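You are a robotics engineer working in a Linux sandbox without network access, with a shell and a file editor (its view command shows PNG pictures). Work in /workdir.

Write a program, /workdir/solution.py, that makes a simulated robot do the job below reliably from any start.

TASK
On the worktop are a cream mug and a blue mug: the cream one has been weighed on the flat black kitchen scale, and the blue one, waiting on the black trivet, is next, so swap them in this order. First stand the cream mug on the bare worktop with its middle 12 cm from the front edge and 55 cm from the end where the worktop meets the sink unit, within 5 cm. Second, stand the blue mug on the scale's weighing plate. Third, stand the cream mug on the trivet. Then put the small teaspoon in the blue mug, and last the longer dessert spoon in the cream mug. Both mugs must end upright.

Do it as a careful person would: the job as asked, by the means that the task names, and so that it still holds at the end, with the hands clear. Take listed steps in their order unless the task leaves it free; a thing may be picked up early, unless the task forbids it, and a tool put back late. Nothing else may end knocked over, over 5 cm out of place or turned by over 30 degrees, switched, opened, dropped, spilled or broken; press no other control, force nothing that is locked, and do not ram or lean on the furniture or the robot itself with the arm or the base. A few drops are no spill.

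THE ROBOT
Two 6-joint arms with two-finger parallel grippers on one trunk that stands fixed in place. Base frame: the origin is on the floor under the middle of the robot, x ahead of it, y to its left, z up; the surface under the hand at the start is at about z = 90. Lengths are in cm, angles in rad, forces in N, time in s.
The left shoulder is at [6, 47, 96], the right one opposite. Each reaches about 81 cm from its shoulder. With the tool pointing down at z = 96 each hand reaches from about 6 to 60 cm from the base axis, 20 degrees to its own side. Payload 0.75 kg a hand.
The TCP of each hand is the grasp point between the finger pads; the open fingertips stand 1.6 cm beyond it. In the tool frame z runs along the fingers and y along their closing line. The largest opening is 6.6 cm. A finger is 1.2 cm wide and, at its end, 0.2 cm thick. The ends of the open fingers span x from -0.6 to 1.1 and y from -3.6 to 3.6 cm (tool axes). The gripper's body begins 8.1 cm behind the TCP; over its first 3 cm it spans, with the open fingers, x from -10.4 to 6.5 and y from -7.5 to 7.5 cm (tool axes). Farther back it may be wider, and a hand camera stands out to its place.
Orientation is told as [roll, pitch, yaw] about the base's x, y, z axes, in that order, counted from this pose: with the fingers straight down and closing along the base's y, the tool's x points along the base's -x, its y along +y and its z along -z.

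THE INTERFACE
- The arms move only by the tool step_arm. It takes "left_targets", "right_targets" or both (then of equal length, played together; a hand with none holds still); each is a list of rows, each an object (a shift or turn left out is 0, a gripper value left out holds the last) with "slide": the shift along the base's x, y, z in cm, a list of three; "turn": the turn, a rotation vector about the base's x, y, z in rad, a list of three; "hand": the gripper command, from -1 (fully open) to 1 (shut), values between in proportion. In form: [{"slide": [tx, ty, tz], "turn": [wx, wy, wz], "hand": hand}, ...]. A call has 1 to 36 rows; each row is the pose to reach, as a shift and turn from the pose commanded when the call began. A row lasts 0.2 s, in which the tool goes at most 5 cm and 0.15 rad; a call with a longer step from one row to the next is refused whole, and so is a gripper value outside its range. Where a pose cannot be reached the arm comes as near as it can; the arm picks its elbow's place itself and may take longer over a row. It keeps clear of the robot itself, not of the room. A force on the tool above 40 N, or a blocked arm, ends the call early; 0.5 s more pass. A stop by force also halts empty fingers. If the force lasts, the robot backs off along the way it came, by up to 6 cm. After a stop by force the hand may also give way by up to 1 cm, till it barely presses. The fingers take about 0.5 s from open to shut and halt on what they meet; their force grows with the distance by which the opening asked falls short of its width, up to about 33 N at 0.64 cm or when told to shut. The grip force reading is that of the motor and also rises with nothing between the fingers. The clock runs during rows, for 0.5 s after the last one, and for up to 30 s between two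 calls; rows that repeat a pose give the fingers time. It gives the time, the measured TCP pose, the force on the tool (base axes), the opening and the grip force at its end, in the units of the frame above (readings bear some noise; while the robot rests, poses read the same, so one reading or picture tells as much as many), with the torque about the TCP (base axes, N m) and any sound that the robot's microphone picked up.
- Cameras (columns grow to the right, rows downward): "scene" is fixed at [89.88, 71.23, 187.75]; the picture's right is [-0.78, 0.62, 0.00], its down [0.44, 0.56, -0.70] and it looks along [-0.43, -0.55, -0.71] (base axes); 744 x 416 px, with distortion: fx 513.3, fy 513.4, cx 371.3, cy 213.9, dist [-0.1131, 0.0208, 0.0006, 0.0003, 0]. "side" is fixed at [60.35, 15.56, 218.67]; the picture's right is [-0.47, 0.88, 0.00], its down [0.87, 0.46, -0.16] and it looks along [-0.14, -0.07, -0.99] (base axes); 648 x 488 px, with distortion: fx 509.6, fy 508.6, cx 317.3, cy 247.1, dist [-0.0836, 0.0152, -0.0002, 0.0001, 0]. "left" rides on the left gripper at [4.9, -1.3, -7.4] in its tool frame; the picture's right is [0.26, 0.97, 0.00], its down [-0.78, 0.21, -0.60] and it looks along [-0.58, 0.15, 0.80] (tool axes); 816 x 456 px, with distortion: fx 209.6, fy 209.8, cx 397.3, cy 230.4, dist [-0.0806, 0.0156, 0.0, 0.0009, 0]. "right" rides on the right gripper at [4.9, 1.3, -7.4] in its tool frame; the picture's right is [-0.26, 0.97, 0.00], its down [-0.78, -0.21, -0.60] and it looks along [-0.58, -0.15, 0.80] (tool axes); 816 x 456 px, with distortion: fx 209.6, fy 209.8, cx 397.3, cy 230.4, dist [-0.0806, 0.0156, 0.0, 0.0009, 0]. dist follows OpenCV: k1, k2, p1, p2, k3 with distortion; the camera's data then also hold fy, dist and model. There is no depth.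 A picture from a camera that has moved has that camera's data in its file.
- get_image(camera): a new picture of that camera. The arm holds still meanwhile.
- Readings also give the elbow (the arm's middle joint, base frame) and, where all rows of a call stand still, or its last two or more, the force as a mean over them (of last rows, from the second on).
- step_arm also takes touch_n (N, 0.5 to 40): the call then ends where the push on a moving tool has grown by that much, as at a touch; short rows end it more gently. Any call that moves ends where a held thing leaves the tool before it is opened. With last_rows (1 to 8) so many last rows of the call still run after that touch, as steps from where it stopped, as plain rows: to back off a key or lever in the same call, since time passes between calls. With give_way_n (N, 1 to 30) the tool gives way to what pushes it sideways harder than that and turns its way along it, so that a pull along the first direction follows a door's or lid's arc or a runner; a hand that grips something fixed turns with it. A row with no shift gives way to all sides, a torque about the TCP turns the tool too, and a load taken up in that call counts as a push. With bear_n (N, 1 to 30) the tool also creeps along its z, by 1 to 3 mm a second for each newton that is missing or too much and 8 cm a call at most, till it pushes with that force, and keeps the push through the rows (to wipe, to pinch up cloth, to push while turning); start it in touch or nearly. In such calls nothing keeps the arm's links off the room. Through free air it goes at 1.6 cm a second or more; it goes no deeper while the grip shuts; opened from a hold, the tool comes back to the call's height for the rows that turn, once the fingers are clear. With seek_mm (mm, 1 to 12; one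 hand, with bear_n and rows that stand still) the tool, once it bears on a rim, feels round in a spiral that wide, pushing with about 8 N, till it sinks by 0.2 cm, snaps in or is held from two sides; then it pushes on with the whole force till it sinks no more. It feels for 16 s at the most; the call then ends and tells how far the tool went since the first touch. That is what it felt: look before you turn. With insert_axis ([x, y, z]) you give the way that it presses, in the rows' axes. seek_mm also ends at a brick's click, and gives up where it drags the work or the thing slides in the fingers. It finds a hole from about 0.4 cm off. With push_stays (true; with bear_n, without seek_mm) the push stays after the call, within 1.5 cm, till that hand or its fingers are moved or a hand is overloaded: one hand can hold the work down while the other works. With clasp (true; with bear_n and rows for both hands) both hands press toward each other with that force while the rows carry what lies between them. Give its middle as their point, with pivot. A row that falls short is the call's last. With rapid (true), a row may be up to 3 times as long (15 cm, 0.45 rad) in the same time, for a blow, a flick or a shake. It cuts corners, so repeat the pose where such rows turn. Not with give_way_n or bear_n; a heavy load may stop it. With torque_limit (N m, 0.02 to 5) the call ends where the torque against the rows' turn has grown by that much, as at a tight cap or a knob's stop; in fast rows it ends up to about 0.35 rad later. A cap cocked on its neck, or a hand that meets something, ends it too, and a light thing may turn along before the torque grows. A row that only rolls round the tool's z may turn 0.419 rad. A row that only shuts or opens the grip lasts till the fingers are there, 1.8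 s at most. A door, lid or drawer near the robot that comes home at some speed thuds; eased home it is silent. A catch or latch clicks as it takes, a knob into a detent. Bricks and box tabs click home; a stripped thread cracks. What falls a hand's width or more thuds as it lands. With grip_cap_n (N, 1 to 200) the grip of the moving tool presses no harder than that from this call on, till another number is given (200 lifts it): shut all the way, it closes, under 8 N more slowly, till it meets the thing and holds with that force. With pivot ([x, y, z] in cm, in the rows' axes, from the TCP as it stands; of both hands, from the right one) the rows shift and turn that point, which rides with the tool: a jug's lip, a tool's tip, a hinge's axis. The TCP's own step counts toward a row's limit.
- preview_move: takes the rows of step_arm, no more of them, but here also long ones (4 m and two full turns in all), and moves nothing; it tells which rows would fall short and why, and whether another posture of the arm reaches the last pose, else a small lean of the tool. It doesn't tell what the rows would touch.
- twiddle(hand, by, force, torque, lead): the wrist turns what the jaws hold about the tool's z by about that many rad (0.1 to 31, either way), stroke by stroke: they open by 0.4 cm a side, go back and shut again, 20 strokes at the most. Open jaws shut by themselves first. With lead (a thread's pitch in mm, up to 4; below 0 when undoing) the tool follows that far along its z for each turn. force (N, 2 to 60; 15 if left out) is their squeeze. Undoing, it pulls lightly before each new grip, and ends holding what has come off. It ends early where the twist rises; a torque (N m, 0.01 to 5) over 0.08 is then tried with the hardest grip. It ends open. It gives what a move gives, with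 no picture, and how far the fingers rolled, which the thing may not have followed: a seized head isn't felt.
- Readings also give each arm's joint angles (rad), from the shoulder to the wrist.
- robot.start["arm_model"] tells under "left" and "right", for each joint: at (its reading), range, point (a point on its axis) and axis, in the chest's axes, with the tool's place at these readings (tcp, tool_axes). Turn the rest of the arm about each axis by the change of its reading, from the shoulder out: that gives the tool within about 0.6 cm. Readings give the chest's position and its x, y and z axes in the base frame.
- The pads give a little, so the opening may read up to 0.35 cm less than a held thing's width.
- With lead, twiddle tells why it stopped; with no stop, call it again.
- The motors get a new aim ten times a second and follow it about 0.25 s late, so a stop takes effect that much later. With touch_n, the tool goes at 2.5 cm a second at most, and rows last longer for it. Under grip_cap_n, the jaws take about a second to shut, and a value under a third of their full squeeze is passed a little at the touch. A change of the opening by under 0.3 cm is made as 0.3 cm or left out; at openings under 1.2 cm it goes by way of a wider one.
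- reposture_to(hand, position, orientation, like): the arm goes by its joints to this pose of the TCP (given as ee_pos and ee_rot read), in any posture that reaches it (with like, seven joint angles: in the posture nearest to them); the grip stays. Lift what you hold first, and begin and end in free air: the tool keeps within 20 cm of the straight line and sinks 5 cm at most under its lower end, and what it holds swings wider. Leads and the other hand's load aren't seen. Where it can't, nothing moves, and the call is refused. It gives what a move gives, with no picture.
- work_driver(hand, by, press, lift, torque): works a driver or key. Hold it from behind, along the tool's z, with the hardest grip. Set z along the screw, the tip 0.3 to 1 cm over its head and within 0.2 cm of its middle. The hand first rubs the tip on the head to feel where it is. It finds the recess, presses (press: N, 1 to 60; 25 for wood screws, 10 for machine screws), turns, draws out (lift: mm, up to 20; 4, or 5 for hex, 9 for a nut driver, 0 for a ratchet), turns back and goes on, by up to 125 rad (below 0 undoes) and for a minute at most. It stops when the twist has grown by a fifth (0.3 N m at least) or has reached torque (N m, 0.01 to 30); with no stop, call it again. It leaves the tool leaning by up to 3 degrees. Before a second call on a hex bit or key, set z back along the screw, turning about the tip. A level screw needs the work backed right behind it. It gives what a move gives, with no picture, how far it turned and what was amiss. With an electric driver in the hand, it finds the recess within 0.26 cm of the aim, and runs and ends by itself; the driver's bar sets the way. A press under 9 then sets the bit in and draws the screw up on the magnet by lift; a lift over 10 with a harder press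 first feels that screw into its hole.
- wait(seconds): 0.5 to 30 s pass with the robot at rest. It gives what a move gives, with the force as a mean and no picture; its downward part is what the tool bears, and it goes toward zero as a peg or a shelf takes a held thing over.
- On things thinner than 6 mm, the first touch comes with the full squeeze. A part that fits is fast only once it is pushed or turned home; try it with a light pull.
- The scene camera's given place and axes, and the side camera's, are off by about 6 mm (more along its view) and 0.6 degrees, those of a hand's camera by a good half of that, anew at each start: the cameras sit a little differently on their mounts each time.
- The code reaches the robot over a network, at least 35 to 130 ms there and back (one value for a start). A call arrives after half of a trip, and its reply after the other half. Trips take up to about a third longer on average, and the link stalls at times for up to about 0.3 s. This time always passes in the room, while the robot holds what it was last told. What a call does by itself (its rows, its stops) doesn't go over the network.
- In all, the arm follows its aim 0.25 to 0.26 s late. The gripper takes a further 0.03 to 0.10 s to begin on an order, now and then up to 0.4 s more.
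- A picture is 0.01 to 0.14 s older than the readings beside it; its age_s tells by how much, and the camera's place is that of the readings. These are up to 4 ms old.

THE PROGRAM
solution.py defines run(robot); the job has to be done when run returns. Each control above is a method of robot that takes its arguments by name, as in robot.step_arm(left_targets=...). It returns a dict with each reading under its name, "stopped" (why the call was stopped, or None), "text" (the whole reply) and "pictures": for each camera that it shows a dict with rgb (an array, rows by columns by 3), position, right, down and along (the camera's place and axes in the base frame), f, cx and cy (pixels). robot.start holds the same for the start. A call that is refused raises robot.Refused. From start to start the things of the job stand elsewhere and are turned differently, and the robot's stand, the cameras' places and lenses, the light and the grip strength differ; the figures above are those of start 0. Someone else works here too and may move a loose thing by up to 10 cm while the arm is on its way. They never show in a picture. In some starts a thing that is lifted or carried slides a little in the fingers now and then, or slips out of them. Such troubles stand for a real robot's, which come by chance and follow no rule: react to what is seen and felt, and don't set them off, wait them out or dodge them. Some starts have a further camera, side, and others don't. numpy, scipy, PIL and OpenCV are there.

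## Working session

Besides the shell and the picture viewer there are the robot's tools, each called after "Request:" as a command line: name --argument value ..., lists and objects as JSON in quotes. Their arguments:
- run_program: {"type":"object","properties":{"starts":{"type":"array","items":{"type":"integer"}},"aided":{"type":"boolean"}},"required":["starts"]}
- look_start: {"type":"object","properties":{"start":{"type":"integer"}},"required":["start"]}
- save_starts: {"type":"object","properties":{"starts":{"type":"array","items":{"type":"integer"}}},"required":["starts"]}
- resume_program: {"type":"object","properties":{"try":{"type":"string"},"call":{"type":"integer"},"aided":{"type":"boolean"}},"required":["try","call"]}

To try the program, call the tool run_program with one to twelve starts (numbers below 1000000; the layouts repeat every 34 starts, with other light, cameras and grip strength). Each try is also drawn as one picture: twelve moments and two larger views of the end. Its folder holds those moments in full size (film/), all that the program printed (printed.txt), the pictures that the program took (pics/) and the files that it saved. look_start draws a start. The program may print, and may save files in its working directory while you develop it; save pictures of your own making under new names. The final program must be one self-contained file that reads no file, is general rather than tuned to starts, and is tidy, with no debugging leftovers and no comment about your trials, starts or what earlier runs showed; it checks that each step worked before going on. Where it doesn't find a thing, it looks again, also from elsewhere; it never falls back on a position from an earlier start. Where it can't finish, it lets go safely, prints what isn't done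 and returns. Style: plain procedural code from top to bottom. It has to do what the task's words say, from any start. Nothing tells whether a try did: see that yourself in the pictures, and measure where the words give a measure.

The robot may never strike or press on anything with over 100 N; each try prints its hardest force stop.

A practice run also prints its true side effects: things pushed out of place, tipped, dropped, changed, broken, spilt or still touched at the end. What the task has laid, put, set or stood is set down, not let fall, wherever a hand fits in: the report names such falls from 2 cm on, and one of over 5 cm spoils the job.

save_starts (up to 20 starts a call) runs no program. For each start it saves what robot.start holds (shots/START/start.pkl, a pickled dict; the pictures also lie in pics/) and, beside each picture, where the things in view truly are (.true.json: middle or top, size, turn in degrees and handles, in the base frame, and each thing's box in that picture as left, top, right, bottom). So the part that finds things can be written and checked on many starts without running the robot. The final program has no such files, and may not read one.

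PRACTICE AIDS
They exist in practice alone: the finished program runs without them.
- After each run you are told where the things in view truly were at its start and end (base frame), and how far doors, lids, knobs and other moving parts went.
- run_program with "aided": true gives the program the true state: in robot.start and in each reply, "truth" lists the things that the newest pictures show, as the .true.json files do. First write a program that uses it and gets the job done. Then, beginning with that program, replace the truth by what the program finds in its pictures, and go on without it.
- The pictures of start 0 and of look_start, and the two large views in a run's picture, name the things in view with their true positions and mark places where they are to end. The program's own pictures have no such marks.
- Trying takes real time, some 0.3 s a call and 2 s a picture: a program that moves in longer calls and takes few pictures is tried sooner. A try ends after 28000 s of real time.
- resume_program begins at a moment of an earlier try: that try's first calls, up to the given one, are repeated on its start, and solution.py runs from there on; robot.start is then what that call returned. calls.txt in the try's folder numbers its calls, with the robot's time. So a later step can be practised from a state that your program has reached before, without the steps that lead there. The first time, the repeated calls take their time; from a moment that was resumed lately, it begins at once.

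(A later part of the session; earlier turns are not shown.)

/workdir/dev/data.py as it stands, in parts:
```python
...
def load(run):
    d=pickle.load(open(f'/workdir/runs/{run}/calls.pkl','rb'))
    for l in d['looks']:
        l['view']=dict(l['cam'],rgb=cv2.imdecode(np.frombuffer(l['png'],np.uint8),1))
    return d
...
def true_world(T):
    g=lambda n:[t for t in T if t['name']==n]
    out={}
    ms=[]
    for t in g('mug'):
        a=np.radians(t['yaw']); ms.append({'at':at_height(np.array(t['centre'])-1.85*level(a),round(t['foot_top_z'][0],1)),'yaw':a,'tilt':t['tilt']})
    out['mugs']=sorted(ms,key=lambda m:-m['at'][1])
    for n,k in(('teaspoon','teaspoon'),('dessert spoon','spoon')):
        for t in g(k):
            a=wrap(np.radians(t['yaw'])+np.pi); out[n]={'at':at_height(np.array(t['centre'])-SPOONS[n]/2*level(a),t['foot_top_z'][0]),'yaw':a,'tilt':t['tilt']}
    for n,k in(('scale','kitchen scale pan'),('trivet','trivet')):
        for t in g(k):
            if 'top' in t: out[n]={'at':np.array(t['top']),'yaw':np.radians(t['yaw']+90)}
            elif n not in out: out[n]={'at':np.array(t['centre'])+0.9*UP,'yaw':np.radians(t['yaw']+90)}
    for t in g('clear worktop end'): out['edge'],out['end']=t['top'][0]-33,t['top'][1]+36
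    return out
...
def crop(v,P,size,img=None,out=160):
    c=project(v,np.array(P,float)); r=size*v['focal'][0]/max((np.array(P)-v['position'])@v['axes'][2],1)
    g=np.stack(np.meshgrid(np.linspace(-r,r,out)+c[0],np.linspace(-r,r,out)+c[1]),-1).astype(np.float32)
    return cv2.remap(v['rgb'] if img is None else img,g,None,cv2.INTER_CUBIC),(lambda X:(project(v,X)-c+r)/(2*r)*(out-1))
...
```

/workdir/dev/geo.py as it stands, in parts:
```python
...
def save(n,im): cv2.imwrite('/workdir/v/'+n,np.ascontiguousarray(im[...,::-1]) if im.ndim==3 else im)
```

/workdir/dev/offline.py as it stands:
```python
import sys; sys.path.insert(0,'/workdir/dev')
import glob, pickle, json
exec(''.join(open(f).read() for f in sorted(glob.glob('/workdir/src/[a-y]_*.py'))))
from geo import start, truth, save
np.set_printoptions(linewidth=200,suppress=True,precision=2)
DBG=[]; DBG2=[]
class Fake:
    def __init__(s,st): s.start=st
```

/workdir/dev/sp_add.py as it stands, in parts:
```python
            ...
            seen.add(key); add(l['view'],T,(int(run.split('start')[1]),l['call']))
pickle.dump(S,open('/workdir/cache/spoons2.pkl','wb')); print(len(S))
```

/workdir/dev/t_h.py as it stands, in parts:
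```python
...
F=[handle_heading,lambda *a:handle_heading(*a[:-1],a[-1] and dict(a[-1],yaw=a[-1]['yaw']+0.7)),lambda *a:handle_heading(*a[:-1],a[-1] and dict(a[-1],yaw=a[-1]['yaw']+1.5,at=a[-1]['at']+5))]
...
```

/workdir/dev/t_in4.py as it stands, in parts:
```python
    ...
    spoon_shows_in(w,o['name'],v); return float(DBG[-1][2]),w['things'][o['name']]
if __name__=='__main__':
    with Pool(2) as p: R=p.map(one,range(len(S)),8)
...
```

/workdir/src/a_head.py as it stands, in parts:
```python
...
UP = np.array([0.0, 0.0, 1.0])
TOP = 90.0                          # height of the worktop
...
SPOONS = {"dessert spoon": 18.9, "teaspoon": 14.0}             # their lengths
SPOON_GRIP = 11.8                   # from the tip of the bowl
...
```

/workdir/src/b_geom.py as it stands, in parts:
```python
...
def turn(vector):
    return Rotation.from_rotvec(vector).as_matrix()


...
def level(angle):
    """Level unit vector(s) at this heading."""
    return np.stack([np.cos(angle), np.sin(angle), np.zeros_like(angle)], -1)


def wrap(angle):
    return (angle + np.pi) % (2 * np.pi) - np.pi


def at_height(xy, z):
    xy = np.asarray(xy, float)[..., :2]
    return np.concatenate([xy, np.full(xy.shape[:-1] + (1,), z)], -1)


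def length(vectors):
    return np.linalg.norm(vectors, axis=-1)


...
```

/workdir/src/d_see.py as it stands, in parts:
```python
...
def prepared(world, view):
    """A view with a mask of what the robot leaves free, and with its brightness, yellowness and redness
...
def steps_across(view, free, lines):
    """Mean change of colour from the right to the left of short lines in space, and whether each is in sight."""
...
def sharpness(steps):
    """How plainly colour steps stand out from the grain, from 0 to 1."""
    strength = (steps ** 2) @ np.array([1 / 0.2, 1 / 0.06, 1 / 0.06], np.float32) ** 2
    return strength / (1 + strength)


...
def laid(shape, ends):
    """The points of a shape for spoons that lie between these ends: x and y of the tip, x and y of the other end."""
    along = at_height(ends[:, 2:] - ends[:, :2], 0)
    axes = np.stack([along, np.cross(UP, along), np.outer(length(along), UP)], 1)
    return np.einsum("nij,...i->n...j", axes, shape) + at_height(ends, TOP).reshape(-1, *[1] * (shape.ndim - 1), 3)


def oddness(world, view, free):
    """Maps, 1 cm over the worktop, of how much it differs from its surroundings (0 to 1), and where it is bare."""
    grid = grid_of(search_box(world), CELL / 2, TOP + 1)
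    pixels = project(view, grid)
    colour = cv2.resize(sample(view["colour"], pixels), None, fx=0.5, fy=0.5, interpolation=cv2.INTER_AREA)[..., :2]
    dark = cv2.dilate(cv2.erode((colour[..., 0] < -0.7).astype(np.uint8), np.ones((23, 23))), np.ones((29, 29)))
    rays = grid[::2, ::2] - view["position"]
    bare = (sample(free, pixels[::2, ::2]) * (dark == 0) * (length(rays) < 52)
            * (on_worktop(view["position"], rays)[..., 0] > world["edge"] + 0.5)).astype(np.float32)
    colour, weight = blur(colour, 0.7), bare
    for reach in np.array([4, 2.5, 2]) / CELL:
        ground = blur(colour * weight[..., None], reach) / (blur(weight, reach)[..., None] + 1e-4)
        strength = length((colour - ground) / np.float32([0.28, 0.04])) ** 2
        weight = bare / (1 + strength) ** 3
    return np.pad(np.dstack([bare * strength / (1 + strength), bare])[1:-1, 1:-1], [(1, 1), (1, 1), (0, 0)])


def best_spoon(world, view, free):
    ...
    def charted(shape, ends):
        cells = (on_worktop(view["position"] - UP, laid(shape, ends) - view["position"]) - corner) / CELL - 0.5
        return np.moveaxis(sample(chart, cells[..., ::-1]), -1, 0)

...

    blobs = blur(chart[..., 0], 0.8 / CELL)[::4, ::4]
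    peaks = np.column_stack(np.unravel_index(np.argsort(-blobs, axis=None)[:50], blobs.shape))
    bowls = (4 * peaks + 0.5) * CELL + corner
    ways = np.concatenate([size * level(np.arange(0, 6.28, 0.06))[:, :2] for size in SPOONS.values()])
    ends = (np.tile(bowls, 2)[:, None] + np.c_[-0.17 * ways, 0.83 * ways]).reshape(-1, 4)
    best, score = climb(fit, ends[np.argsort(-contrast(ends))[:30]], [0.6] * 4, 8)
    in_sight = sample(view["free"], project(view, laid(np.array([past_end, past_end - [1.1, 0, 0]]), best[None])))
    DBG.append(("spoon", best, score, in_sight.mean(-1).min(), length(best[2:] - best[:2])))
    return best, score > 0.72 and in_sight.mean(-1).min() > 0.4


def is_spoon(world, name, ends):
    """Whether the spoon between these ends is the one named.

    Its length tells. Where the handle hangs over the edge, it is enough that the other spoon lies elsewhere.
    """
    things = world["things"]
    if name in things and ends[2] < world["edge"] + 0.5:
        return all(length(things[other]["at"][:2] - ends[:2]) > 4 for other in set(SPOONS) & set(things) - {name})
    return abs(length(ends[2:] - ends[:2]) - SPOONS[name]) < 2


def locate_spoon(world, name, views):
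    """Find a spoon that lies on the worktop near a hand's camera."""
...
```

```bash
cd /workdir/dev; cat > t_sp4.py <<'E'
from data import *
import offline,time,inspect
from multiprocessing import Pool
cv2.setNumThreads(1)
S=pickle.load(open('/workdir/cache/spoons2.pkl','rb'))
src=open('/workdir/src/d_see.py').read(); src=src[src.index('def oddness'):src.index('def is_spoon')]
for a,b in zip(sys.argv[2::2],sys.argv[3::2]): assert a in src,a; src=src.replace(a,b)
src=src.replace('''length(best[2:] - best[:2])))''','''length(best[2:] - best[:2]), *feat(charted,on,off,best,steps_across(view, free, laid(outline, best[None])),past_end)))''')
def feat(charted,on,off,best,ss,past_end):
    (a,ba),(b,bb)=charted(on,best[None]),charted(off,best[None]); c=(a*bb-b*ba)[0]; e=(sharpness(0.7*ss[0])*ss[1])[0]
    return c[0:6].mean(),c[18:24].mean(),(c[6:18].mean()+c[24:36].mean())/2,e[0:4].mean(),e[10:14].mean(),(e[4:10].mean()+e[14:].mean())/2
offline.feat=feat; exec(src,offline.__dict__)
def view_of(s): return prepared({'arms':s['arms']},dict(s['view'],rgb=cv2.imdecode(np.frombuffer(s['png'],np.uint8),1)))
offline.is_spoon=lambda *a:False
def one(i):
    s=S[i]; v=view_of(s); DBG.clear(); locate_spoon(s['world'],'teaspoon',[v]); out=[]
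    for _,b,sc,sight,L,*extra in DBG:
        way=b[2:]-b[:2]; row=[i,*s['tag'],0,sc,sight,L,0,0,0,length(at_height((b[:2]+b[2:])/2,TOP)-v['position']),*b,*extra]
        for n,t in s['spoons'].items():
            mid=t['at'][:2]+SPOONS[n]/2*level(t['yaw'])[:2]
            if length((b[:2]+b[2:])/2-mid)<9:
                g=b[:2]+way*0.3*(1-SPOONS[n]/L)+way/L*SPOON_GRIP
                er=at_height(g-(t['at']+SPOON_GRIP*level(t['yaw']))[:2],0)@turn(UP*t['yaw']); dy=np.degrees(wrap(np.arctan2(way[1],way[0])-t['yaw']))
                row[3]=1 if abs(dy)<10 and abs(er[1])<1.5 else 0.5; row[7:10]=[L-SPOONS[n],er[0],er[1]]
        out.append(row)
    return out
if __name__=='__main__':
    t=time.time()
    with Pool(2) as p: R=np.array(sum(p.map(one,range(len(S)),4),[]))
    np.save(f'/tmp/sp_{sys.argv[1]}.npy',R); print(round(time.time()-t),'s',len(R))
E
cat > t_sp5.py <<'E'
from data import *
S=pickle.load(open('/workdir/cache/spoons2.pkl','rb'))
for k in sys.argv[1:]:
    R=np.load(f'/tmp/sp_{k}.npy'); okL=(np.minimum(abs(R[:,6]-14),abs(R[:,6]-18.9))<2)&(R[:,5]>0.4); print('==',k)
    T=R[(R[:,3]==1)&okL&(abs(R[:,7])<2)&(R[:,4]>0.3)]; F=R[(R[:,3]==0)&okL]; H=R[okL&((R[:,3]==0.5)|(R[:,3]==1)&(abs(R[:,7])>=2))]
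    for lo,hi in((0,28),(28,37),(37,42),(42,60)):
        X=T[(T[:,10]>lo)&(T[:,10]<=hi)]; Y=F[(F[:,10]>lo)&(F[:,10]<=hi)]; Z=H[(H[:,10]>lo)&(H[:,10]<=hi)]
        print(lo,hi,len(X),np.percentile(X[:,4],[0,1,5,25,50]),'false',np.sort(Y[:,4])[::-1][:6],'half',np.sort(Z[:,4])[::-1][:5],'err',np.percentile(abs(X[:,7:10]),95,axis=0))
    b=lambda X:np.minimum(X[:,15],X[:,16]); e=lambda X:np.minimum(X[:,18],X[:,19]); X=T[T[:,10]<37]; Y=F[F[:,4]>0.45]
    print('bowl true',np.percentile(b(X),[0,1,5,25]),'false',np.percentile(b(Y),[25,50,75,90,100]),len(Y)); print('edge true',np.percentile(e(X),[0,1,5,25]),'false',np.percentile(e(Y),[25,50,75,90,100]))
E
timeout 570 python t_sp4.py base
```

```text
329 s 2042
```

```bash
cd /workdir/dev; timeout 575 python t_sp4.py red "interpolation=cv2.INTER_AREA)[..., :2]" "interpolation=cv2.INTER_AREA)" "np.float32([0.28, 0.04])" "np.float32([0.28, 0.04, 0.04])"; python t_sp5.py base red
```

```text
357 s 2042
== base
0 28 285 [0.62 0.71 0.96 1.21 1.34] false [0.59 0.46 0.43 0.41 0.38 0.37] half [0.46 0.3  0.29 0.27 0.26] err [0.45 0.42 0.41]
28 37 421 [0.54 0.61 0.77 1.07 1.23] false [0.72 0.71 0.7  0.66 0.65 0.64] half [0.82 0.62 0.38 0.26 0.24] err [0.5  0.48 0.47]
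37 42 43 [0.42 0.46 0.52 0.94 1.18] false [0.68 0.67 0.67 0.66 0.66 0.66] half [0.42 0.42 0.2  0.2  0.17] err [0.71 0.65 0.47]
42 60 54 [0.43 0.44 0.6  0.79 0.97] false [0.86 0.79 0.78 0.68 0.68 0.67] half [0.98 0.91 0.88 0.77 0.63] err [0.94 0.47 0.62]
bowl true [-0.11 -0.04  0.06  0.22] false [0.   0.   0.23 0.34 0.48] 84
edge true [0.14 0.27 0.45 0.57] false [0.01 0.03 0.11 0.25 0.54]
== red
0 28 285 [0.67 0.76 0.96 1.21 1.34] false [0.45 0.41 0.38 0.38 0.33 0.28] half [0.46 0.31 0.27 0.26 0.26] err [0.46 0.43 0.4 ]
28 37 421 [0.54 0.63 0.8  1.06 1.22] false [0.69 0.65 0.64 0.63 0.63 0.6 ] half [0.82 0.61 0.35 0.26 0.25] err [0.5  0.48 0.47]
37 42 44 [0.46 0.48 0.52 0.9  1.16] false [0.69 0.68 0.67 0.66 0.65 0.65] half [0.28 0.22 0.16 0.15 0.13] err [0.81 0.63 0.48]
42 60 53 [0.42 0.5  0.66 0.86 0.97] false [0.83 0.78 0.77 0.69 0.68 0.66] half [0.98 0.92 0.76 0.63 0.63] err [1.23 0.64 0.57]
bowl true [-0.09 -0.03  0.06  0.23] false [0.   0.   0.22 0.37 0.5 ] 81
edge true [0.14 0.29 0.45 0.57] false [0.01 0.02 0.12 0.28 0.54]
```

```bash
cd /workdir && ls && wc -l src/*.py && cat src/d_see.py
```

```text
__pycache__
cache
dev
pics
runs
shots
solution.py
src
src_bak1
src_bak2
src_bak3
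src_bak4
src_bak5
start0
v
   52 src/a_head.py
  227 src/b_geom.py
  343 src/c_arm.py
  387 src/d_see.py
  508 src/e_job.py
 1517 total
# ---------------------------------------------------------------- finding things in the pictures

def ball_points(balls):
    sphere = np.array([level(a) * np.cos(b) + UP * np.sin(b)
                       for a in np.arange(10) * np.pi / 5 for b in (-1.2, -0.6, 0, 0.6, 1.2)])
    balls = np.array(balls)
    return (balls[:, None, :3] + balls[:, None, 3:] * sphere).reshape(-1, 3)


def blank(view, mask, points):
    """Strike from a mask what the convex body with these points covers."""
    points = points[(points - view["position"]) @ view["axes"][2] > 0.2]
    if len(points) > 2:
        cv2.fillConvexPoly(mask, cv2.convexHull(project(view, points).astype(np.int32)), 0)


def prepared(world, view):
    """A view with a mask of what the robot leaves free, and with its brightness, yellowness and redness
    as measured against the worktop."""
    free = np.pad(np.ones(np.subtract(view["rgb"].shape[:2], 4), np.float32), 2)
    for hand, arm in world["arms"].items():
        position, rotation, _, points = true_chain(arm, arm["joints"], arm["grip"])
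        for side in (1, -1):
            finger = (np.linspace(*FINGER, 12).reshape(-1, 3) + [0, arm["opening"] / 2, 0]) * [1, side, 1]
            blank(view, free, finger @ rotation.T + position)
        if view.get("hand") != hand:
            blank(view, free, ball_points(balls_at(position, rotation)[:-2]))
            corners = [points[1] - 15 * UP, points[1], points[2], points[4], position - 12 * rotation[:, 2]]
            for a, b in zip(corners, corners[1:]):
                blank(view, free, ball_points([[*a, 6], [*b, 6]]))
    mix = np.array([[0.3, 0.5, 0.2], [0.5, 0.5, -1], [1, -1, 0]], np.float32)
    colour = np.log(blur(view["rgb"].astype(np.float32), 0.6) + 12) @ mix.T
    colour[..., 0] += 0.4 * np.clip((blur(view["rgb"].min(-1).astype(np.float32), 1.2) - 245) / 7, 0, 1)    # burnt out
    pixels = project(view, grid_of((34, 74, -40, 40), 1.0, TOP))
    worktop = sample(colour, pixels)[sample(free, pixels) > 0.5]
    if len(worktop) > 20:
        colour -= np.median(worktop[worktop[:, 0] >= np.percentile(worktop[:, 0], 30)], axis=0)
    return dict(view, free=free, colour=colour)


def steps_across(view, free, lines):
    """Mean change of colour from the right to the left of short lines in space, and whether each is in sight."""
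    pixels = project(view, lines)
    along = np.gradient(pixels, axis=-2)
    gap = 0.7 + 0.13 * view["focal"][0] / length(lines - view["position"])[..., None]
    normal = gap * along[..., ::-1] * [1, -1] / (length(along)[..., None] + 1e-6)
    steps = sample(view["colour"], pixels + normal) - sample(view["colour"], pixels - normal)
    return steps.mean(-2), sample(free, pixels).min(-1)


def sharpness(steps):
    """How plainly colour steps stand out from the grain, from 0 to 1."""
    strength = (steps ** 2) @ np.array([1 / 0.2, 1 / 0.06, 1 / 0.06], np.float32) ** 2
    return strength / (1 + strength)


def first_edge(views, lines):
    """The middle of the first of these parallel lines that shows as an edge along most of its length, or None."""
    steps, seen = zip(*(steps_across(view, view["free"], lines) for view in views))
    sharp = sharpness(1.5 * np.array(steps)) * seen
    pieces = maximum_filter1d(sharp, 5, axis=1).sum(0) / np.maximum(np.sum(seen, 0), 1)
    plain = np.minimum(pieces, 0.7).sum(1) / (np.max(seen, 0).sum(1) + 1)
    if plain.max() < 0.33:
        return None
    first = np.argmax(plain > 0.8 * plain.max())
    near = slice(max(first - 3, 0), first + 12)
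    return np.average(lines[near].mean((1, 2)), 0, sharp[:, near].sum((0, 2)) ** 3)


def locate_worktop(world, views):
    """Find the front edge of the worktop, and its end at the sink unit."""
    edge = first_edge(views, grid_of((AREA[0], 42, -48, 36), 0.2, TOP)[::-1].reshape(140, -1, 30, 3))
    if edge is None:
        return False
    lines = grid_of((0, 40, 26, AREA[3]), 0.2, TOP).swapaxes(0, 1).reshape(250, -1, 25, 3)
    end = first_edge(views, lines + [edge[0] + 1, 0, 0])
    if end is not None:
        world["edge"], world["end"] = edge[0], end[1]
    return end is not None


def free_of_mugs(world, view, names):
    """The mask of a view without what these mugs hide."""
    free = view["free"].copy()
    for mug in (world["things"][name] for name in names if name in world["things"]):
        ring = (MUG_RADIUS + 0.4) * level(np.arange(16) * np.pi / 8)
        blank(view, free, mug["at"] + np.r_[ring, ring + (MUG_HEIGHT + 0.4) * UP])
        blank(view, free, ball_points(mug_balls(mug)[1] + np.outer([-2, 2.5], [0, 0, 1, 0])))
    return free


def search_box(world):
    return np.round([world["edge"] - 1, world["edge"] - 1, AREA[2], world["end"]]) + [0, 49, 0, -2]


def placed(points, poses):
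    """Points turned by the yaw and moved to the x and y of each pose."""
    turned = np.einsum("nij,...j->n...i", turn(poses[:, 2:] * UP), points)
    return turned + at_height(poses, 0).reshape(-1, *[1] * (points.ndim - 1), 3)


def pose_of(thing):
    """Its x, y and yaw, as a list of one pose."""
    return at_height([thing["at"]], thing["yaw"])


def stand_outline(name):
    """The upper edge of the scale or the trivet as short lines, counterclockwise."""
    angles = np.linspace(0, 2 * np.pi, 80, endpoint=False)
    if name == "trivet":
        return (TRIVET_RADIUS * level(angles)).reshape(16, 5, 3)
    (x0, y0), (x1, y1) = SCALE_BODY
    corners = at_height([[x0, y0], [x1, y0], [x1, y1], [x0, y1], [x0, y0]], 0)
    return np.concatenate([np.linspace(a, b, 24)[2:-2] for a, b in zip(corners, corners[1:])]).reshape(16, 5, 3)


def locate_stand(world, name, views):
    """Find the scale or the trivet as a dark shape on the worktop, then fit its outline."""
    things, other = world["things"], STANDS[1 - STANDS.index(name)]
    outline = stand_outline(name) + (TOP + STAND_HEIGHT - 0.2) * UP
    outward = unit(np.cross(np.gradient(outline, axis=1), UP))
    masks = [free_of_mugs(world, view, MUGS) for view in views]

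    def darkness(poses):
        total = 0
        for view, free in zip(views, masks):
            inner, outer = (project(view, placed((outline + gap * outward)[:, 2], poses)) for gap in (-1.5, 2.5))
            darker = sample(view["colour"], outer)[..., 0] - sample(view["colour"], inner)[..., 0]
            total = total + ((np.tanh(darker / 0.5) - 0.4) * sample(free, inner) * sample(free, outer)).sum(1)
        return total

    def edges(poses):
        rim, sums = placed(outline, poses), []
        for view, free in zip(views, masks):
            steps, seen = steps_across(view, free, rim)
            seen = seen * (gap_to_stand(world, other, rim[:, :, 2]) > 2)
            sums.append([(sharpness(0.7 * steps) * seen).sum(1), seen.sum(1)])
        sharp, seen = np.sum(sums, axis=0)
        return sharp / (seen + 3)

    def fit(poses):
        return edges(poses) + 0.1 / (1 + length(poses[:, :2] - before[:2]) ** 2)

    before = pose_of(things[name])[0]
    poses = grid_of((-12, 12, -12, 12), 1.2, 0).reshape(-1, 3) + before
    poses = poses[gap_to_stand(world, other, poses) > 5]
    best, score = climb(fit, [before, *poses[np.argsort(-darkness(poses))[:10]]], [0.6, 0.6, 0.06], 6, 60)
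    DBG.append((name, best, score))
    if score > 0.42:
        things[name] = {"at": at_height(best, TOP + STAND_HEIGHT), "yaw": best[2]}
    return score > 0.42


def feet_at(world, places):
    """Where the feet of mugs at these level places would be: on a stand or on the worktop."""
    places = at_height(places, TOP)
    gaps = [gap_to_stand(world, name, places) if name in world["things"] else -np.ones(len(places)) for name in STANDS]
    return places + np.outer(np.min(gaps, axis=0) < 0, STAND_HEIGHT * UP)


def mug_tint(view, name):
    """How much each pixel has the colour of a mug, from 0 to 1."""
    bright, yellow, red = np.moveaxis(view["colour"], -1, 0)
    cream = np.minimum(np.maximum((yellow - np.clip(red, -0.03, 0) - 0.04) / 0.13, (bright - 0.2) / 0.3),
                       (bright + 0.9) / 0.4)
    return np.clip(cream if name == "cream mug" else (-yellow - 0.1) / 0.3, 0, 1)


def round_mugs(view, feet, around, radius, height):
    """Points round upright mugs. around is -1 to 1 over the wall that faces the camera, and 1 to 3 behind."""
    toward = (view["position"] - feet).reshape(-1, *[1] * np.ndim(around), 3)
    half = np.arccos(np.minimum(MUG_RADIUS / length(toward[..., :2]), 0.99))
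    angle = np.arctan2(toward[..., 1], toward[..., 0]) + np.where(around <= 1, around * half,
                                                                   half + (around - 1) * (np.pi - half))
    return view["position"] - toward + radius[..., None] * level(angle) + height[..., None] * UP


def mug_colouring(view, tint, free, feet):
    """Mean tint on the walls of mugs at these feet and just round them, and how much of the wall shows."""
    around, height = np.meshgrid(np.linspace(-0.7, 0.7, 4), [1.2, 3.5, 6, 8.3])
    wall = project(view, round_mugs(view, feet, around.ravel(), np.array(MUG_RADIUS), height.ravel()))
    around, height = np.array([[-1, -1, -1, -0.4, 0.4, 1, 1, 1, 1.6, 2, 2.4], [8, 4, 0, 0, 0, 0, 4, 8, 9.5, 9.5, 9.5]])
    halo = project(view, round_mugs(view, feet, around, np.array(MUG_RADIUS + 1.2), height))
    toward = view["position"] - feet - MUG_HEIGHT * UP
    seen = sample(free, wall) * (length(toward[:, :2]) / length(toward))[:, None]
    return (sample(tint, wall) * seen).mean(1), (sample(tint, halo) * sample(free, halo)).mean(1), seen.mean(1)


def mug_edges(view, free, feet):
    """Summed sharpness of the outlines of mugs at these feet, and how much of the outlines shows."""
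    rise, sweep, ones = np.linspace(0.6, 9.3, 15), np.linspace(-0.93, 0.93, 15), np.ones(15)
    rim, top = MUG_RADIUS * ones, MUG_HEIGHT * ones
    lines = [[-ones, rim, rise], [ones, rim, rise], [sweep, rim - 0.1, 0.2 * ones],
             [sweep + 2, rim, top], [sweep, rim - 0.3, top]]
    around, radius, height = np.swapaxes(lines, 0, 1).reshape(3, 15, 5)
    steps, seen = steps_across(view, free, round_mugs(view, feet, around, radius, height))
    return (sharpness(0.6 * steps) * seen).sum(1), seen.sum(1)


def handle_heading(world, views, tints, masks, foot, before):
    """The heading at which a mug's handle shows. Where it is hidden, the nearest to that known before, or None."""
    yaws = np.arange(72) * np.pi / 36
    loop = np.array([[4.9, 0, 8.0], [5.7, 0, 7.7], [6.4, 0, 6.9], [6.9, 0, 5.4], [6.5, 0, 3.8], [5.5, 0, 2.4]])
    points = placed(loop, np.c_[np.tile(foot[:2], (72, 1)), yaws]) + foot[2] * UP
    score, ring = 0, (MUG_RADIUS + 0.2) * level(yaws)
    for view, tint, free in zip(views, tints, masks):
        beside, rays = free.copy(), points - view["position"]
        blank(view, beside, foot + np.r_[ring - MUG_HEIGHT * UP, ring + MUG_HEIGHT * UP])
        across = unit(np.cross(rays, np.gradient(points, axis=1)))
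        pixels = project(view, points + np.multiply.outer([0, 1.3, -1.3], across))
        seen = (sample(beside, pixels)[0] * sample(free, pixels).min(0)
                * (on_worktop(view["position"], rays)[..., 0] > world["edge"] + 1))
        on, left, right = sample(tint * beside, pixels)
        score = score + np.maximum(((on - 0.15 - 0.8 * np.maximum(left, right)) * seen).sum(1), -0.4)
    score = (score + np.roll(score, 1) + np.roll(score, -1)) / 3
    if not before:
        return wrap(yaws[np.argmax(score)]) if score.max() > 0.8 else None
    trust = 1.6 if length((foot - before["at"])[:2]) < 3 else 0.6
    return wrap(yaws[np.argmax(score + trust * np.cos(yaws - before["yaw"]))])


def locate_mug(world, name, views):
    """Find an upright mug by its colour, then fit its outline."""
    things, other = world["things"], MUGS[1 - MUGS.index(name)]
    tints, masks = [mug_tint(view, name) for view in views], [view["free"] for view in views]

    def colouring(feet, tints=tints):
        wall, halo, seen = np.array([mug_colouring(*seen, feet) for seen in zip(views, tints, masks)]).swapaxes(0, 1)
        return (wall - halo * seen).sum(0) / (seen.sum(0) + 0.15)

    def fit(places):
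        feet = feet_at(world, places)
        sharp, seen = np.sum([mug_edges(view, free, feet) for view, free in zip(views, masks)], axis=0)
        return sharp / (seen + 2) + 0.4 * colouring(feet)

    feet = feet_at(world, grid_of(search_box(world), 1.0, TOP).reshape(-1, 3))
    feet = feet[np.argsort(-colouring(feet))[:40]]
    if other in things:
        hiding = [length(things[other]["at"] - view["position"]) < length(feet[0] - view["position"]) for view in views]
        masks = [free_of_mugs(world, view, [other] if hides else []) for view, hides in zip(views, hiding)]
    before = things.get(name)
    place, score = climb(fit, np.r_[feet, [before["at"] if before else feet[0]]][:, :2], [0.4, 0.4], 6, 80)
    foot = feet_at(world, [place])[0]
    own, foreign = (colouring(foot[None], [mug_tint(view, mug) for view in views])[0] for mug in (name, other))
    DBG.append((name, foot, score, own, foreign))
    if score < 0.66 or own < max(foreign, 0) + (0.03 if name == "cream mug" else 0.32):
        return False
    yaw = handle_heading(world, views, tints, masks, foot, before)
    if yaw is not None:
        things[name] = {"at": foot, "yaw": yaw}
    return yaw is not None


def spoon_shape(along, aside, beyond=0.0):
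    """Points of a spoon of unit length whose handle runs from the tip of the bowl along x.

    aside is 0 on its spine and 1 or -1 on its outline; beyond lies farther out by that much.
    """
    half = np.interp(along, [0, 0.015, 0.04, 0.1, 0.18, 0.25, 0.3, 0.36, 0.75],
                     [0, 0.034, 0.055, 0.09, 0.103, 0.09, 0.06, 0.014, 0.028])
    height = np.interp(along, [0, 0.3, 0.45, 0.7, 1], [0.07, 0.06, 0.095, 0.07, 0.015])
    return np.stack([along, aside * (half + beyond), height], -1)


def laid(shape, ends):
    """The points of a shape for spoons that lie between these ends: x and y of the tip, x and y of the other end."""
    along = at_height(ends[:, 2:] - ends[:, :2], 0)
    axes = np.stack([along, np.cross(UP, along), np.outer(length(along), UP)], 1)
    return np.einsum("nij,...i->n...j", axes, shape) + at_height(ends, TOP).reshape(-1, *[1] * (shape.ndim - 1), 3)


def oddness(world, view, free):
    """Maps, 1 cm over the worktop, of how much it differs from its surroundings (0 to 1), and where it is bare."""
    grid = grid_of(search_box(world), CELL / 2, TOP + 1)
    pixels = project(view, grid)
    colour = cv2.resize(sample(view["colour"], pixels), None, fx=0.5, fy=0.5, interpolation=cv2.INTER_AREA)[..., :2]
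    dark = cv2.dilate(cv2.erode((colour[..., 0] < -0.7).astype(np.uint8), np.ones((23, 23))), np.ones((29, 29)))
    rays = grid[::2, ::2] - view["position"]
    bare = (sample(free, pixels[::2, ::2]) * (dark == 0) * (length(rays) < 52)
            * (on_worktop(view["position"], rays)[..., 0] > world["edge"] + 0.5)).astype(np.float32)
    colour, weight = blur(colour, 0.7), bare
    for reach in np.array([4, 2.5, 2]) / CELL:
        ground = blur(colour * weight[..., None], reach) / (blur(weight, reach)[..., None] + 1e-4)
        strength = length((colour - ground) / np.float32([0.28, 0.04])) ** 2
        weight = bare / (1 + strength) ** 3
    return np.pad(np.dstack([bare * strength / (1 + strength), bare])[1:-1, 1:-1], [(1, 1), (1, 1), (0, 0)])


def best_spoon(world, view, free):
    """The ends of the plainest spoon in a hand's view, and whether it is plain enough and wholly in sight."""
    chart, corner = oddness(world, view, free), search_box(world)[::2]
    along = np.r_[np.linspace(0.04, 0.29, 6), np.linspace(0.38, 0.97, 12)]
    tips = np.array([[x, y, z] for x, z in ((0.04, 0.07), (0.97, 0.02)) for y in (-0.014, 0, 0.014)])
    on = np.r_[spoon_shape(along, 0.5), spoon_shape(along, -0.5), tips]
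    off = np.r_[spoon_shape(along, 1, 0.025), spoon_shape(along, -1, 0.025), tips * [1.15, 1, 1] - [0.075, 0, 0]]
    along = np.r_[np.linspace(0, 0.32, 24), np.linspace(0.37, 0.99, 36)].reshape(10, 6)
    outline = np.r_[spoon_shape(along, 1), spoon_shape(along, -1)]
    past_end = grid_of((1.03, 1.19, -0.06, 0.06), 0.04, 0.04).reshape(-1, 3)

    def charted(shape, ends):
        cells = (on_worktop(view["position"] - UP, laid(shape, ends) - view["position"]) - corner) / CELL - 0.5
        return np.moveaxis(sample(chart, cells[..., ::-1]), -1, 0)

    def contrast(ends):
        (odd_on, bare_on), (odd_off, bare_off) = charted(on, ends), charted(off, ends)
        return (odd_on * bare_off - odd_off * bare_on).mean(1)

    def fit(ends):
        steps, seen = steps_across(view, free, laid(outline, ends))
        score = contrast(ends) + (sharpness(0.7 * steps) * seen).mean(1) - 0.6 * charted(past_end, ends)[0].mean(1)
        return score * (length(ends[:, 2:] - ends[:, :2]) / 16) ** 0.25

    blobs = blur(chart[..., 0], 0.8 / CELL)[::4, ::4]
    peaks = np.column_stack(np.unravel_index(np.argsort(-blobs, axis=None)[:50], blobs.shape))
    bowls = (4 * peaks + 0.5) * CELL + corner
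    ways = np.concatenate([size * level(np.arange(0, 6.28, 0.06))[:, :2] for size in SPOONS.values()])
    ends = (np.tile(bowls, 2)[:, None] + np.c_[-0.17 * ways, 0.83 * ways]).reshape(-1, 4)
    best, score = climb(fit, ends[np.argsort(-contrast(ends))[:30]], [0.6] * 4, 8)
    in_sight = sample(view["free"], project(view, laid(np.array([past_end, past_end - [1.1, 0, 0]]), best[None])))
    DBG.append(("spoon", best, score, in_sight.mean(-1).min(), length(best[2:] - best[:2])))
    return best, score > 0.72 and in_sight.mean(-1).min() > 0.4


def is_spoon(world, name, ends):
    """Whether the spoon between these ends is the one named.

    Its length tells. Where the handle hangs over the edge, it is enough that the other spoon lies elsewhere.
    """
    things = world["things"]
    if name in things and ends[2] < world["edge"] + 0.5:
        return all(length(things[other]["at"][:2] - ends[:2]) > 4 for other in set(SPOONS) & set(things) - {name})
    return abs(length(ends[2:] - ends[:2]) - SPOONS[name]) < 2


def locate_spoon(world, name, views):
    """Find a spoon that lies on the worktop near a hand's camera."""
    things, along = world["things"], np.linspace(-0.05, 1.1, 20)
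    for view in (view for view in views if "hand" in view):
        free = free_of_mugs(world, view, MUGS)
        for stand in STANDS:
            rim = placed(stand_outline(stand).reshape(-1, 3) * 1.04, pose_of(things[stand]))[0]
            blank(view, free, np.r_[rim + TOP * UP, rim + (TOP + STAND_HEIGHT) * UP])
        for _ in SPOONS:
            ends, plain = best_spoon(world, view, free)
            if plain and is_spoon(world, name, ends):
                way = ends[2:] - ends[:2]
                tip = ends[:2] + way * 0.3 * (1 - SPOONS[name] / length(way))
                things[name] = {"at": at_height(tip, TOP), "yaw": np.arctan2(way[1], way[0])}
                return True
            blank(view, free, laid(np.r_[spoon_shape(along, 1, 0.05), spoon_shape(along, -1, 0.05)], ends[None])[0])
    return False


def spoon_shows_in(world, name, view):
    """Whether a thin handle shows inside a mug, and goes on beyond its rim."""
    mouth = world["things"][name]["at"] + MUG_HEIGHT * UP
    away = mouth - view["position"]
    heights = np.r_[np.linspace(-5, -0.6, 12), np.linspace(0.7, 3.8, 12)].reshape(6, 4, 1)

    def ridge(leans):
        leans = np.tanh(leans) * [1.6, 0.25, 0.3] + [np.arctan2(away[1], away[0]), 0.4, 0]
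        outward = level(leans[:, 0])
        slope = (UP + leans[:, 1:2] * outward + leans[:, 2:] * np.cross(UP, outward))[:, None, None]
        points = mouth + (MUG_RADIUS - 0.6) * outward[:, None, None] + heights * slope
        rays = points - view["position"]
        across = unit(np.cross(rays, slope))
        left, on, right = (sample(view["colour"], project(view, points + gap * across)).mean(2)
                           for gap in (-0.6, 0, 0.6))
        sharp = np.minimum(sharpness(1.5 * (on - left)), sharpness(1.5 * (on - right)))
        radius = length(rays * away[2] / rays[..., 2:] - away)
        seen = np.where(heights[..., 0] > 0, radius > MUG_RADIUS + 0.2, radius < MUG_RADIUS - 0.5)
        seen = (seen * sample(view["free"], project(view, points))).min(-1)
        sharp *= seen * (((on - left) * (on - right)).sum(-1) > 0)
        return sharp[:, :3].max(1) * sharp[:, 3:].min(1)

    score = climb(ridge, np.outer(np.linspace(-2, 2, 80), [1, 0, 0]), [0.07, 0.7, 0.7], 4, 300)[1]
    DBG.append((name, 0, score))
    return score > 0.4


def locate(world, name, views):
    """Look for a thing in these views and note where it is. Tells whether it was found."""
    if name == "worktop":
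        return locate_worktop(world, views)
    return (locate_mug if name in MUGS else locate_stand if name in STANDS else locate_spoon)(world, name, views)
```

```bash
cd /workdir && cat dev/mk.sh dev/ed.py dev/sum.sh dev/lint.py; cat src/a_head.py
```

```text
cd /workdir
case $1 in
 truth) cat src/[abce]_*.py dev/truthfind.py dev/dbg.py > solution.py;;
 dbg) cat src/[a-y]_*.py dev/dbg.py > solution.py;;
 drop) cat src/[a-y]_*.py dev/dbg.py dev/drop.py > solution.py;;
 final) cat src/[a-y]_*.py | grep -v DBG.append > solution.py;;
esac
def sub(f,a,b,n=1):
    f='/workdir/'+f; s=open(f).read(); assert s.count(a)>=1,(f,a); s=s.replace(a,b) if n==0 else s.replace(a,b,n); open(f,'w').write(s)
def between(f,a,b,new):
    f='/workdir/'+f; s=open(f).read(); i=s.index(a); j=s.index(b,i) if b else len(s); open(f,'w').write(s[:i]+new+s[j:])
H,B,C,D,J,G='src/a_head.py','src/b_geom.py','src/c_arm.py','src/d_see.py','src/e_job.py','dev/dbg.py'
cd /workdir
for d in runs/$1_*; do echo "## $d"; grep "STOP\|REACH\|MISS\|BAD\|MOVED [3-9]\|MOVED [0-9][0-9]\|pinch.* False\|dip_spoon.*False\|shows.*False\|SOUND" $d/log.txt | cut -c1-${2:-130} | head -${3:-10}; done
import ast,re,builtins,symtable
s=open('/workdir/solution.py').read(); t=ast.parse(s)
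loads=[n.id for n in ast.walk(t) if isinstance(n,ast.Name) and isinstance(n.ctx,ast.Load)]
top=set()
for n in t.body:
    if isinstance(n,(ast.FunctionDef,ast.ClassDef)): top.add(n.name)
    elif isinstance(n,ast.Assign): top|={x.id for y in n.targets for x in ast.walk(y) if isinstance(x,ast.Name)}
    elif isinstance(n,(ast.Import,ast.ImportFrom)): top|={a.asname or a.name for a in n.names}
print('unused top',[n for n in top if n not in loads])
def walk(tb):
    for sy in tb.get_symbols():
        if sy.is_global() and sy.is_referenced() and sy.get_name() not in top and not hasattr(builtins,sy.get_name()): print('undefined',tb.get_name(),sy.get_name())
        if tb.get_type()=='function' and sy.is_local() and sy.get_name() in top: print('shadow',tb.get_name(),sy.get_name())
    for c in tb.get_children(): walk(c)
walk(symtable.symtable(s,'s','exec'))
for f in ast.walk(t):
    if isinstance(f,ast.FunctionDef):
        L={n.id for n in ast.walk(f) if isinstance(n,ast.Name) and isinstance(n.ctx,ast.Load)}
        S={n.id for n in ast.walk(f) if isinstance(n,ast.Name) and isinstance(n.ctx,ast.Store)}|{a.arg for a in f.args.args}
        if S-L-{'_'}: print('unused local',f.name,S-L-{'_'})
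print([k for k in set(re.findall(r'"([a-z ]+)"',s)) if s.count('"'+k+'"')==1])
print(len(s.splitlines()),'lines')
"""Swap two mugs between a kitchen scale and a trivet, then put a spoon in each.

The speckle of the worktop serves as a map: every hand picture is matched to it, which
gives the true pose of the hand and calibrates the arm. Things are found by fitting their
shapes to the pictures. Mugs are carried by a pinch on the rim, spoons by the handle's end.
Lengths are in cm and angles in rad, in the base frame.
"""
import re
from contextlib import suppress

import cv2
import numpy as np
from scipy.ndimage import maximum_filter1d
from scipy.optimize import least_squares
from scipy.spatial.transform import Rotation

HANDS = ("left", "right")
UP = np.array([0.0, 0.0, 1.0])
TOP = 90.0                          # height of the worktop
AREA = (14, 92, -70, 76)            # mapped part of its plane: x from, x to, y from, y to
CELL = 0.2                          # cell size of the speckle map

JOINTS = [0, 1, 3, 4, 5, 6]         # the readings that belong to real joints
TOOL_DOWN = np.diag([-1.0, 1.0, -1.0])
FULL_OPENING = 6.6
FINGERTIP = 1.6                     # how far the fingers stand beyond the grasp point
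FINGER_OUTLINE = np.array([[0.94, 4.32, -0.5], [0.52, 3.33, 1.6], [-0.45, 3.3, 1.6], [-0.82, 3.3, -0.5]])
FINGER = np.array([[[0.8, -0.15, 1.8], [-0.8, -0.15, 1.8], [-0.8, 0.5, 1.8], [0.8, 0.5, 1.8]],
                   [[2.9, -0.15, -8.5], [-3.8, -0.15, -8.5], [-3.8, 4.6, -8.5], [2.9, 4.6, -8.5]]])     # as a wedge
GRIPPER = np.array([[0, -3.5, -4.5, 2.0], [0, 3.5, -4.5, 2.0], [0, -5.5, -9.6, 2.4], [0, 5.5, -9.6, 2.4],
                    [4.9, 0, -8.3, 2.8], [-7.6, 0, -10.5, 3.2], [-11, 0, -13.5, 3.6], [-3, 0, -10, 2.6],
                    [0, 0, -15, 3.5], [0, 0, -20, 3.5], [0, 0, 0, 1.6]])       # as balls: x, y, z in the tool, radius
SAFE_HEIGHT = 114.0                 # at which a hand clears the mugs and the spoons in them

MUGS = ("cream mug", "blue mug")
MUG_RADIUS, MUG_WALL, MUG_HEIGHT, MUG_FLOOR, MUG_HANDLE = 3.9, 0.4, 9.5, 1.0, 7.7
MUG_MIDDLE = 0.9                    # from its axis toward its handle
STANDS = ("scale", "trivet")
STAND_HEIGHT = 1.8
CARRYING_HEIGHT = 94.2              # of a mug's foot
SCALE_BODY = np.array([[-12.8, -8.5], [9.2, 8.5]])             # corners, from the middle of its plate
TRIVET_RADIUS = 9.0
SPOONS = {"dessert spoon": 18.9, "teaspoon": 14.0}             # their lengths
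SPOON_GRIP = 11.8                   # from the tip of the bowl
HANDLE_WIDTH = 0.82                 # as the fingers read it there
PARKING = (12.0, 55.0)              # from the front edge and from the sink end


class Trouble(Exception):
    """A step cannot be done."""
```

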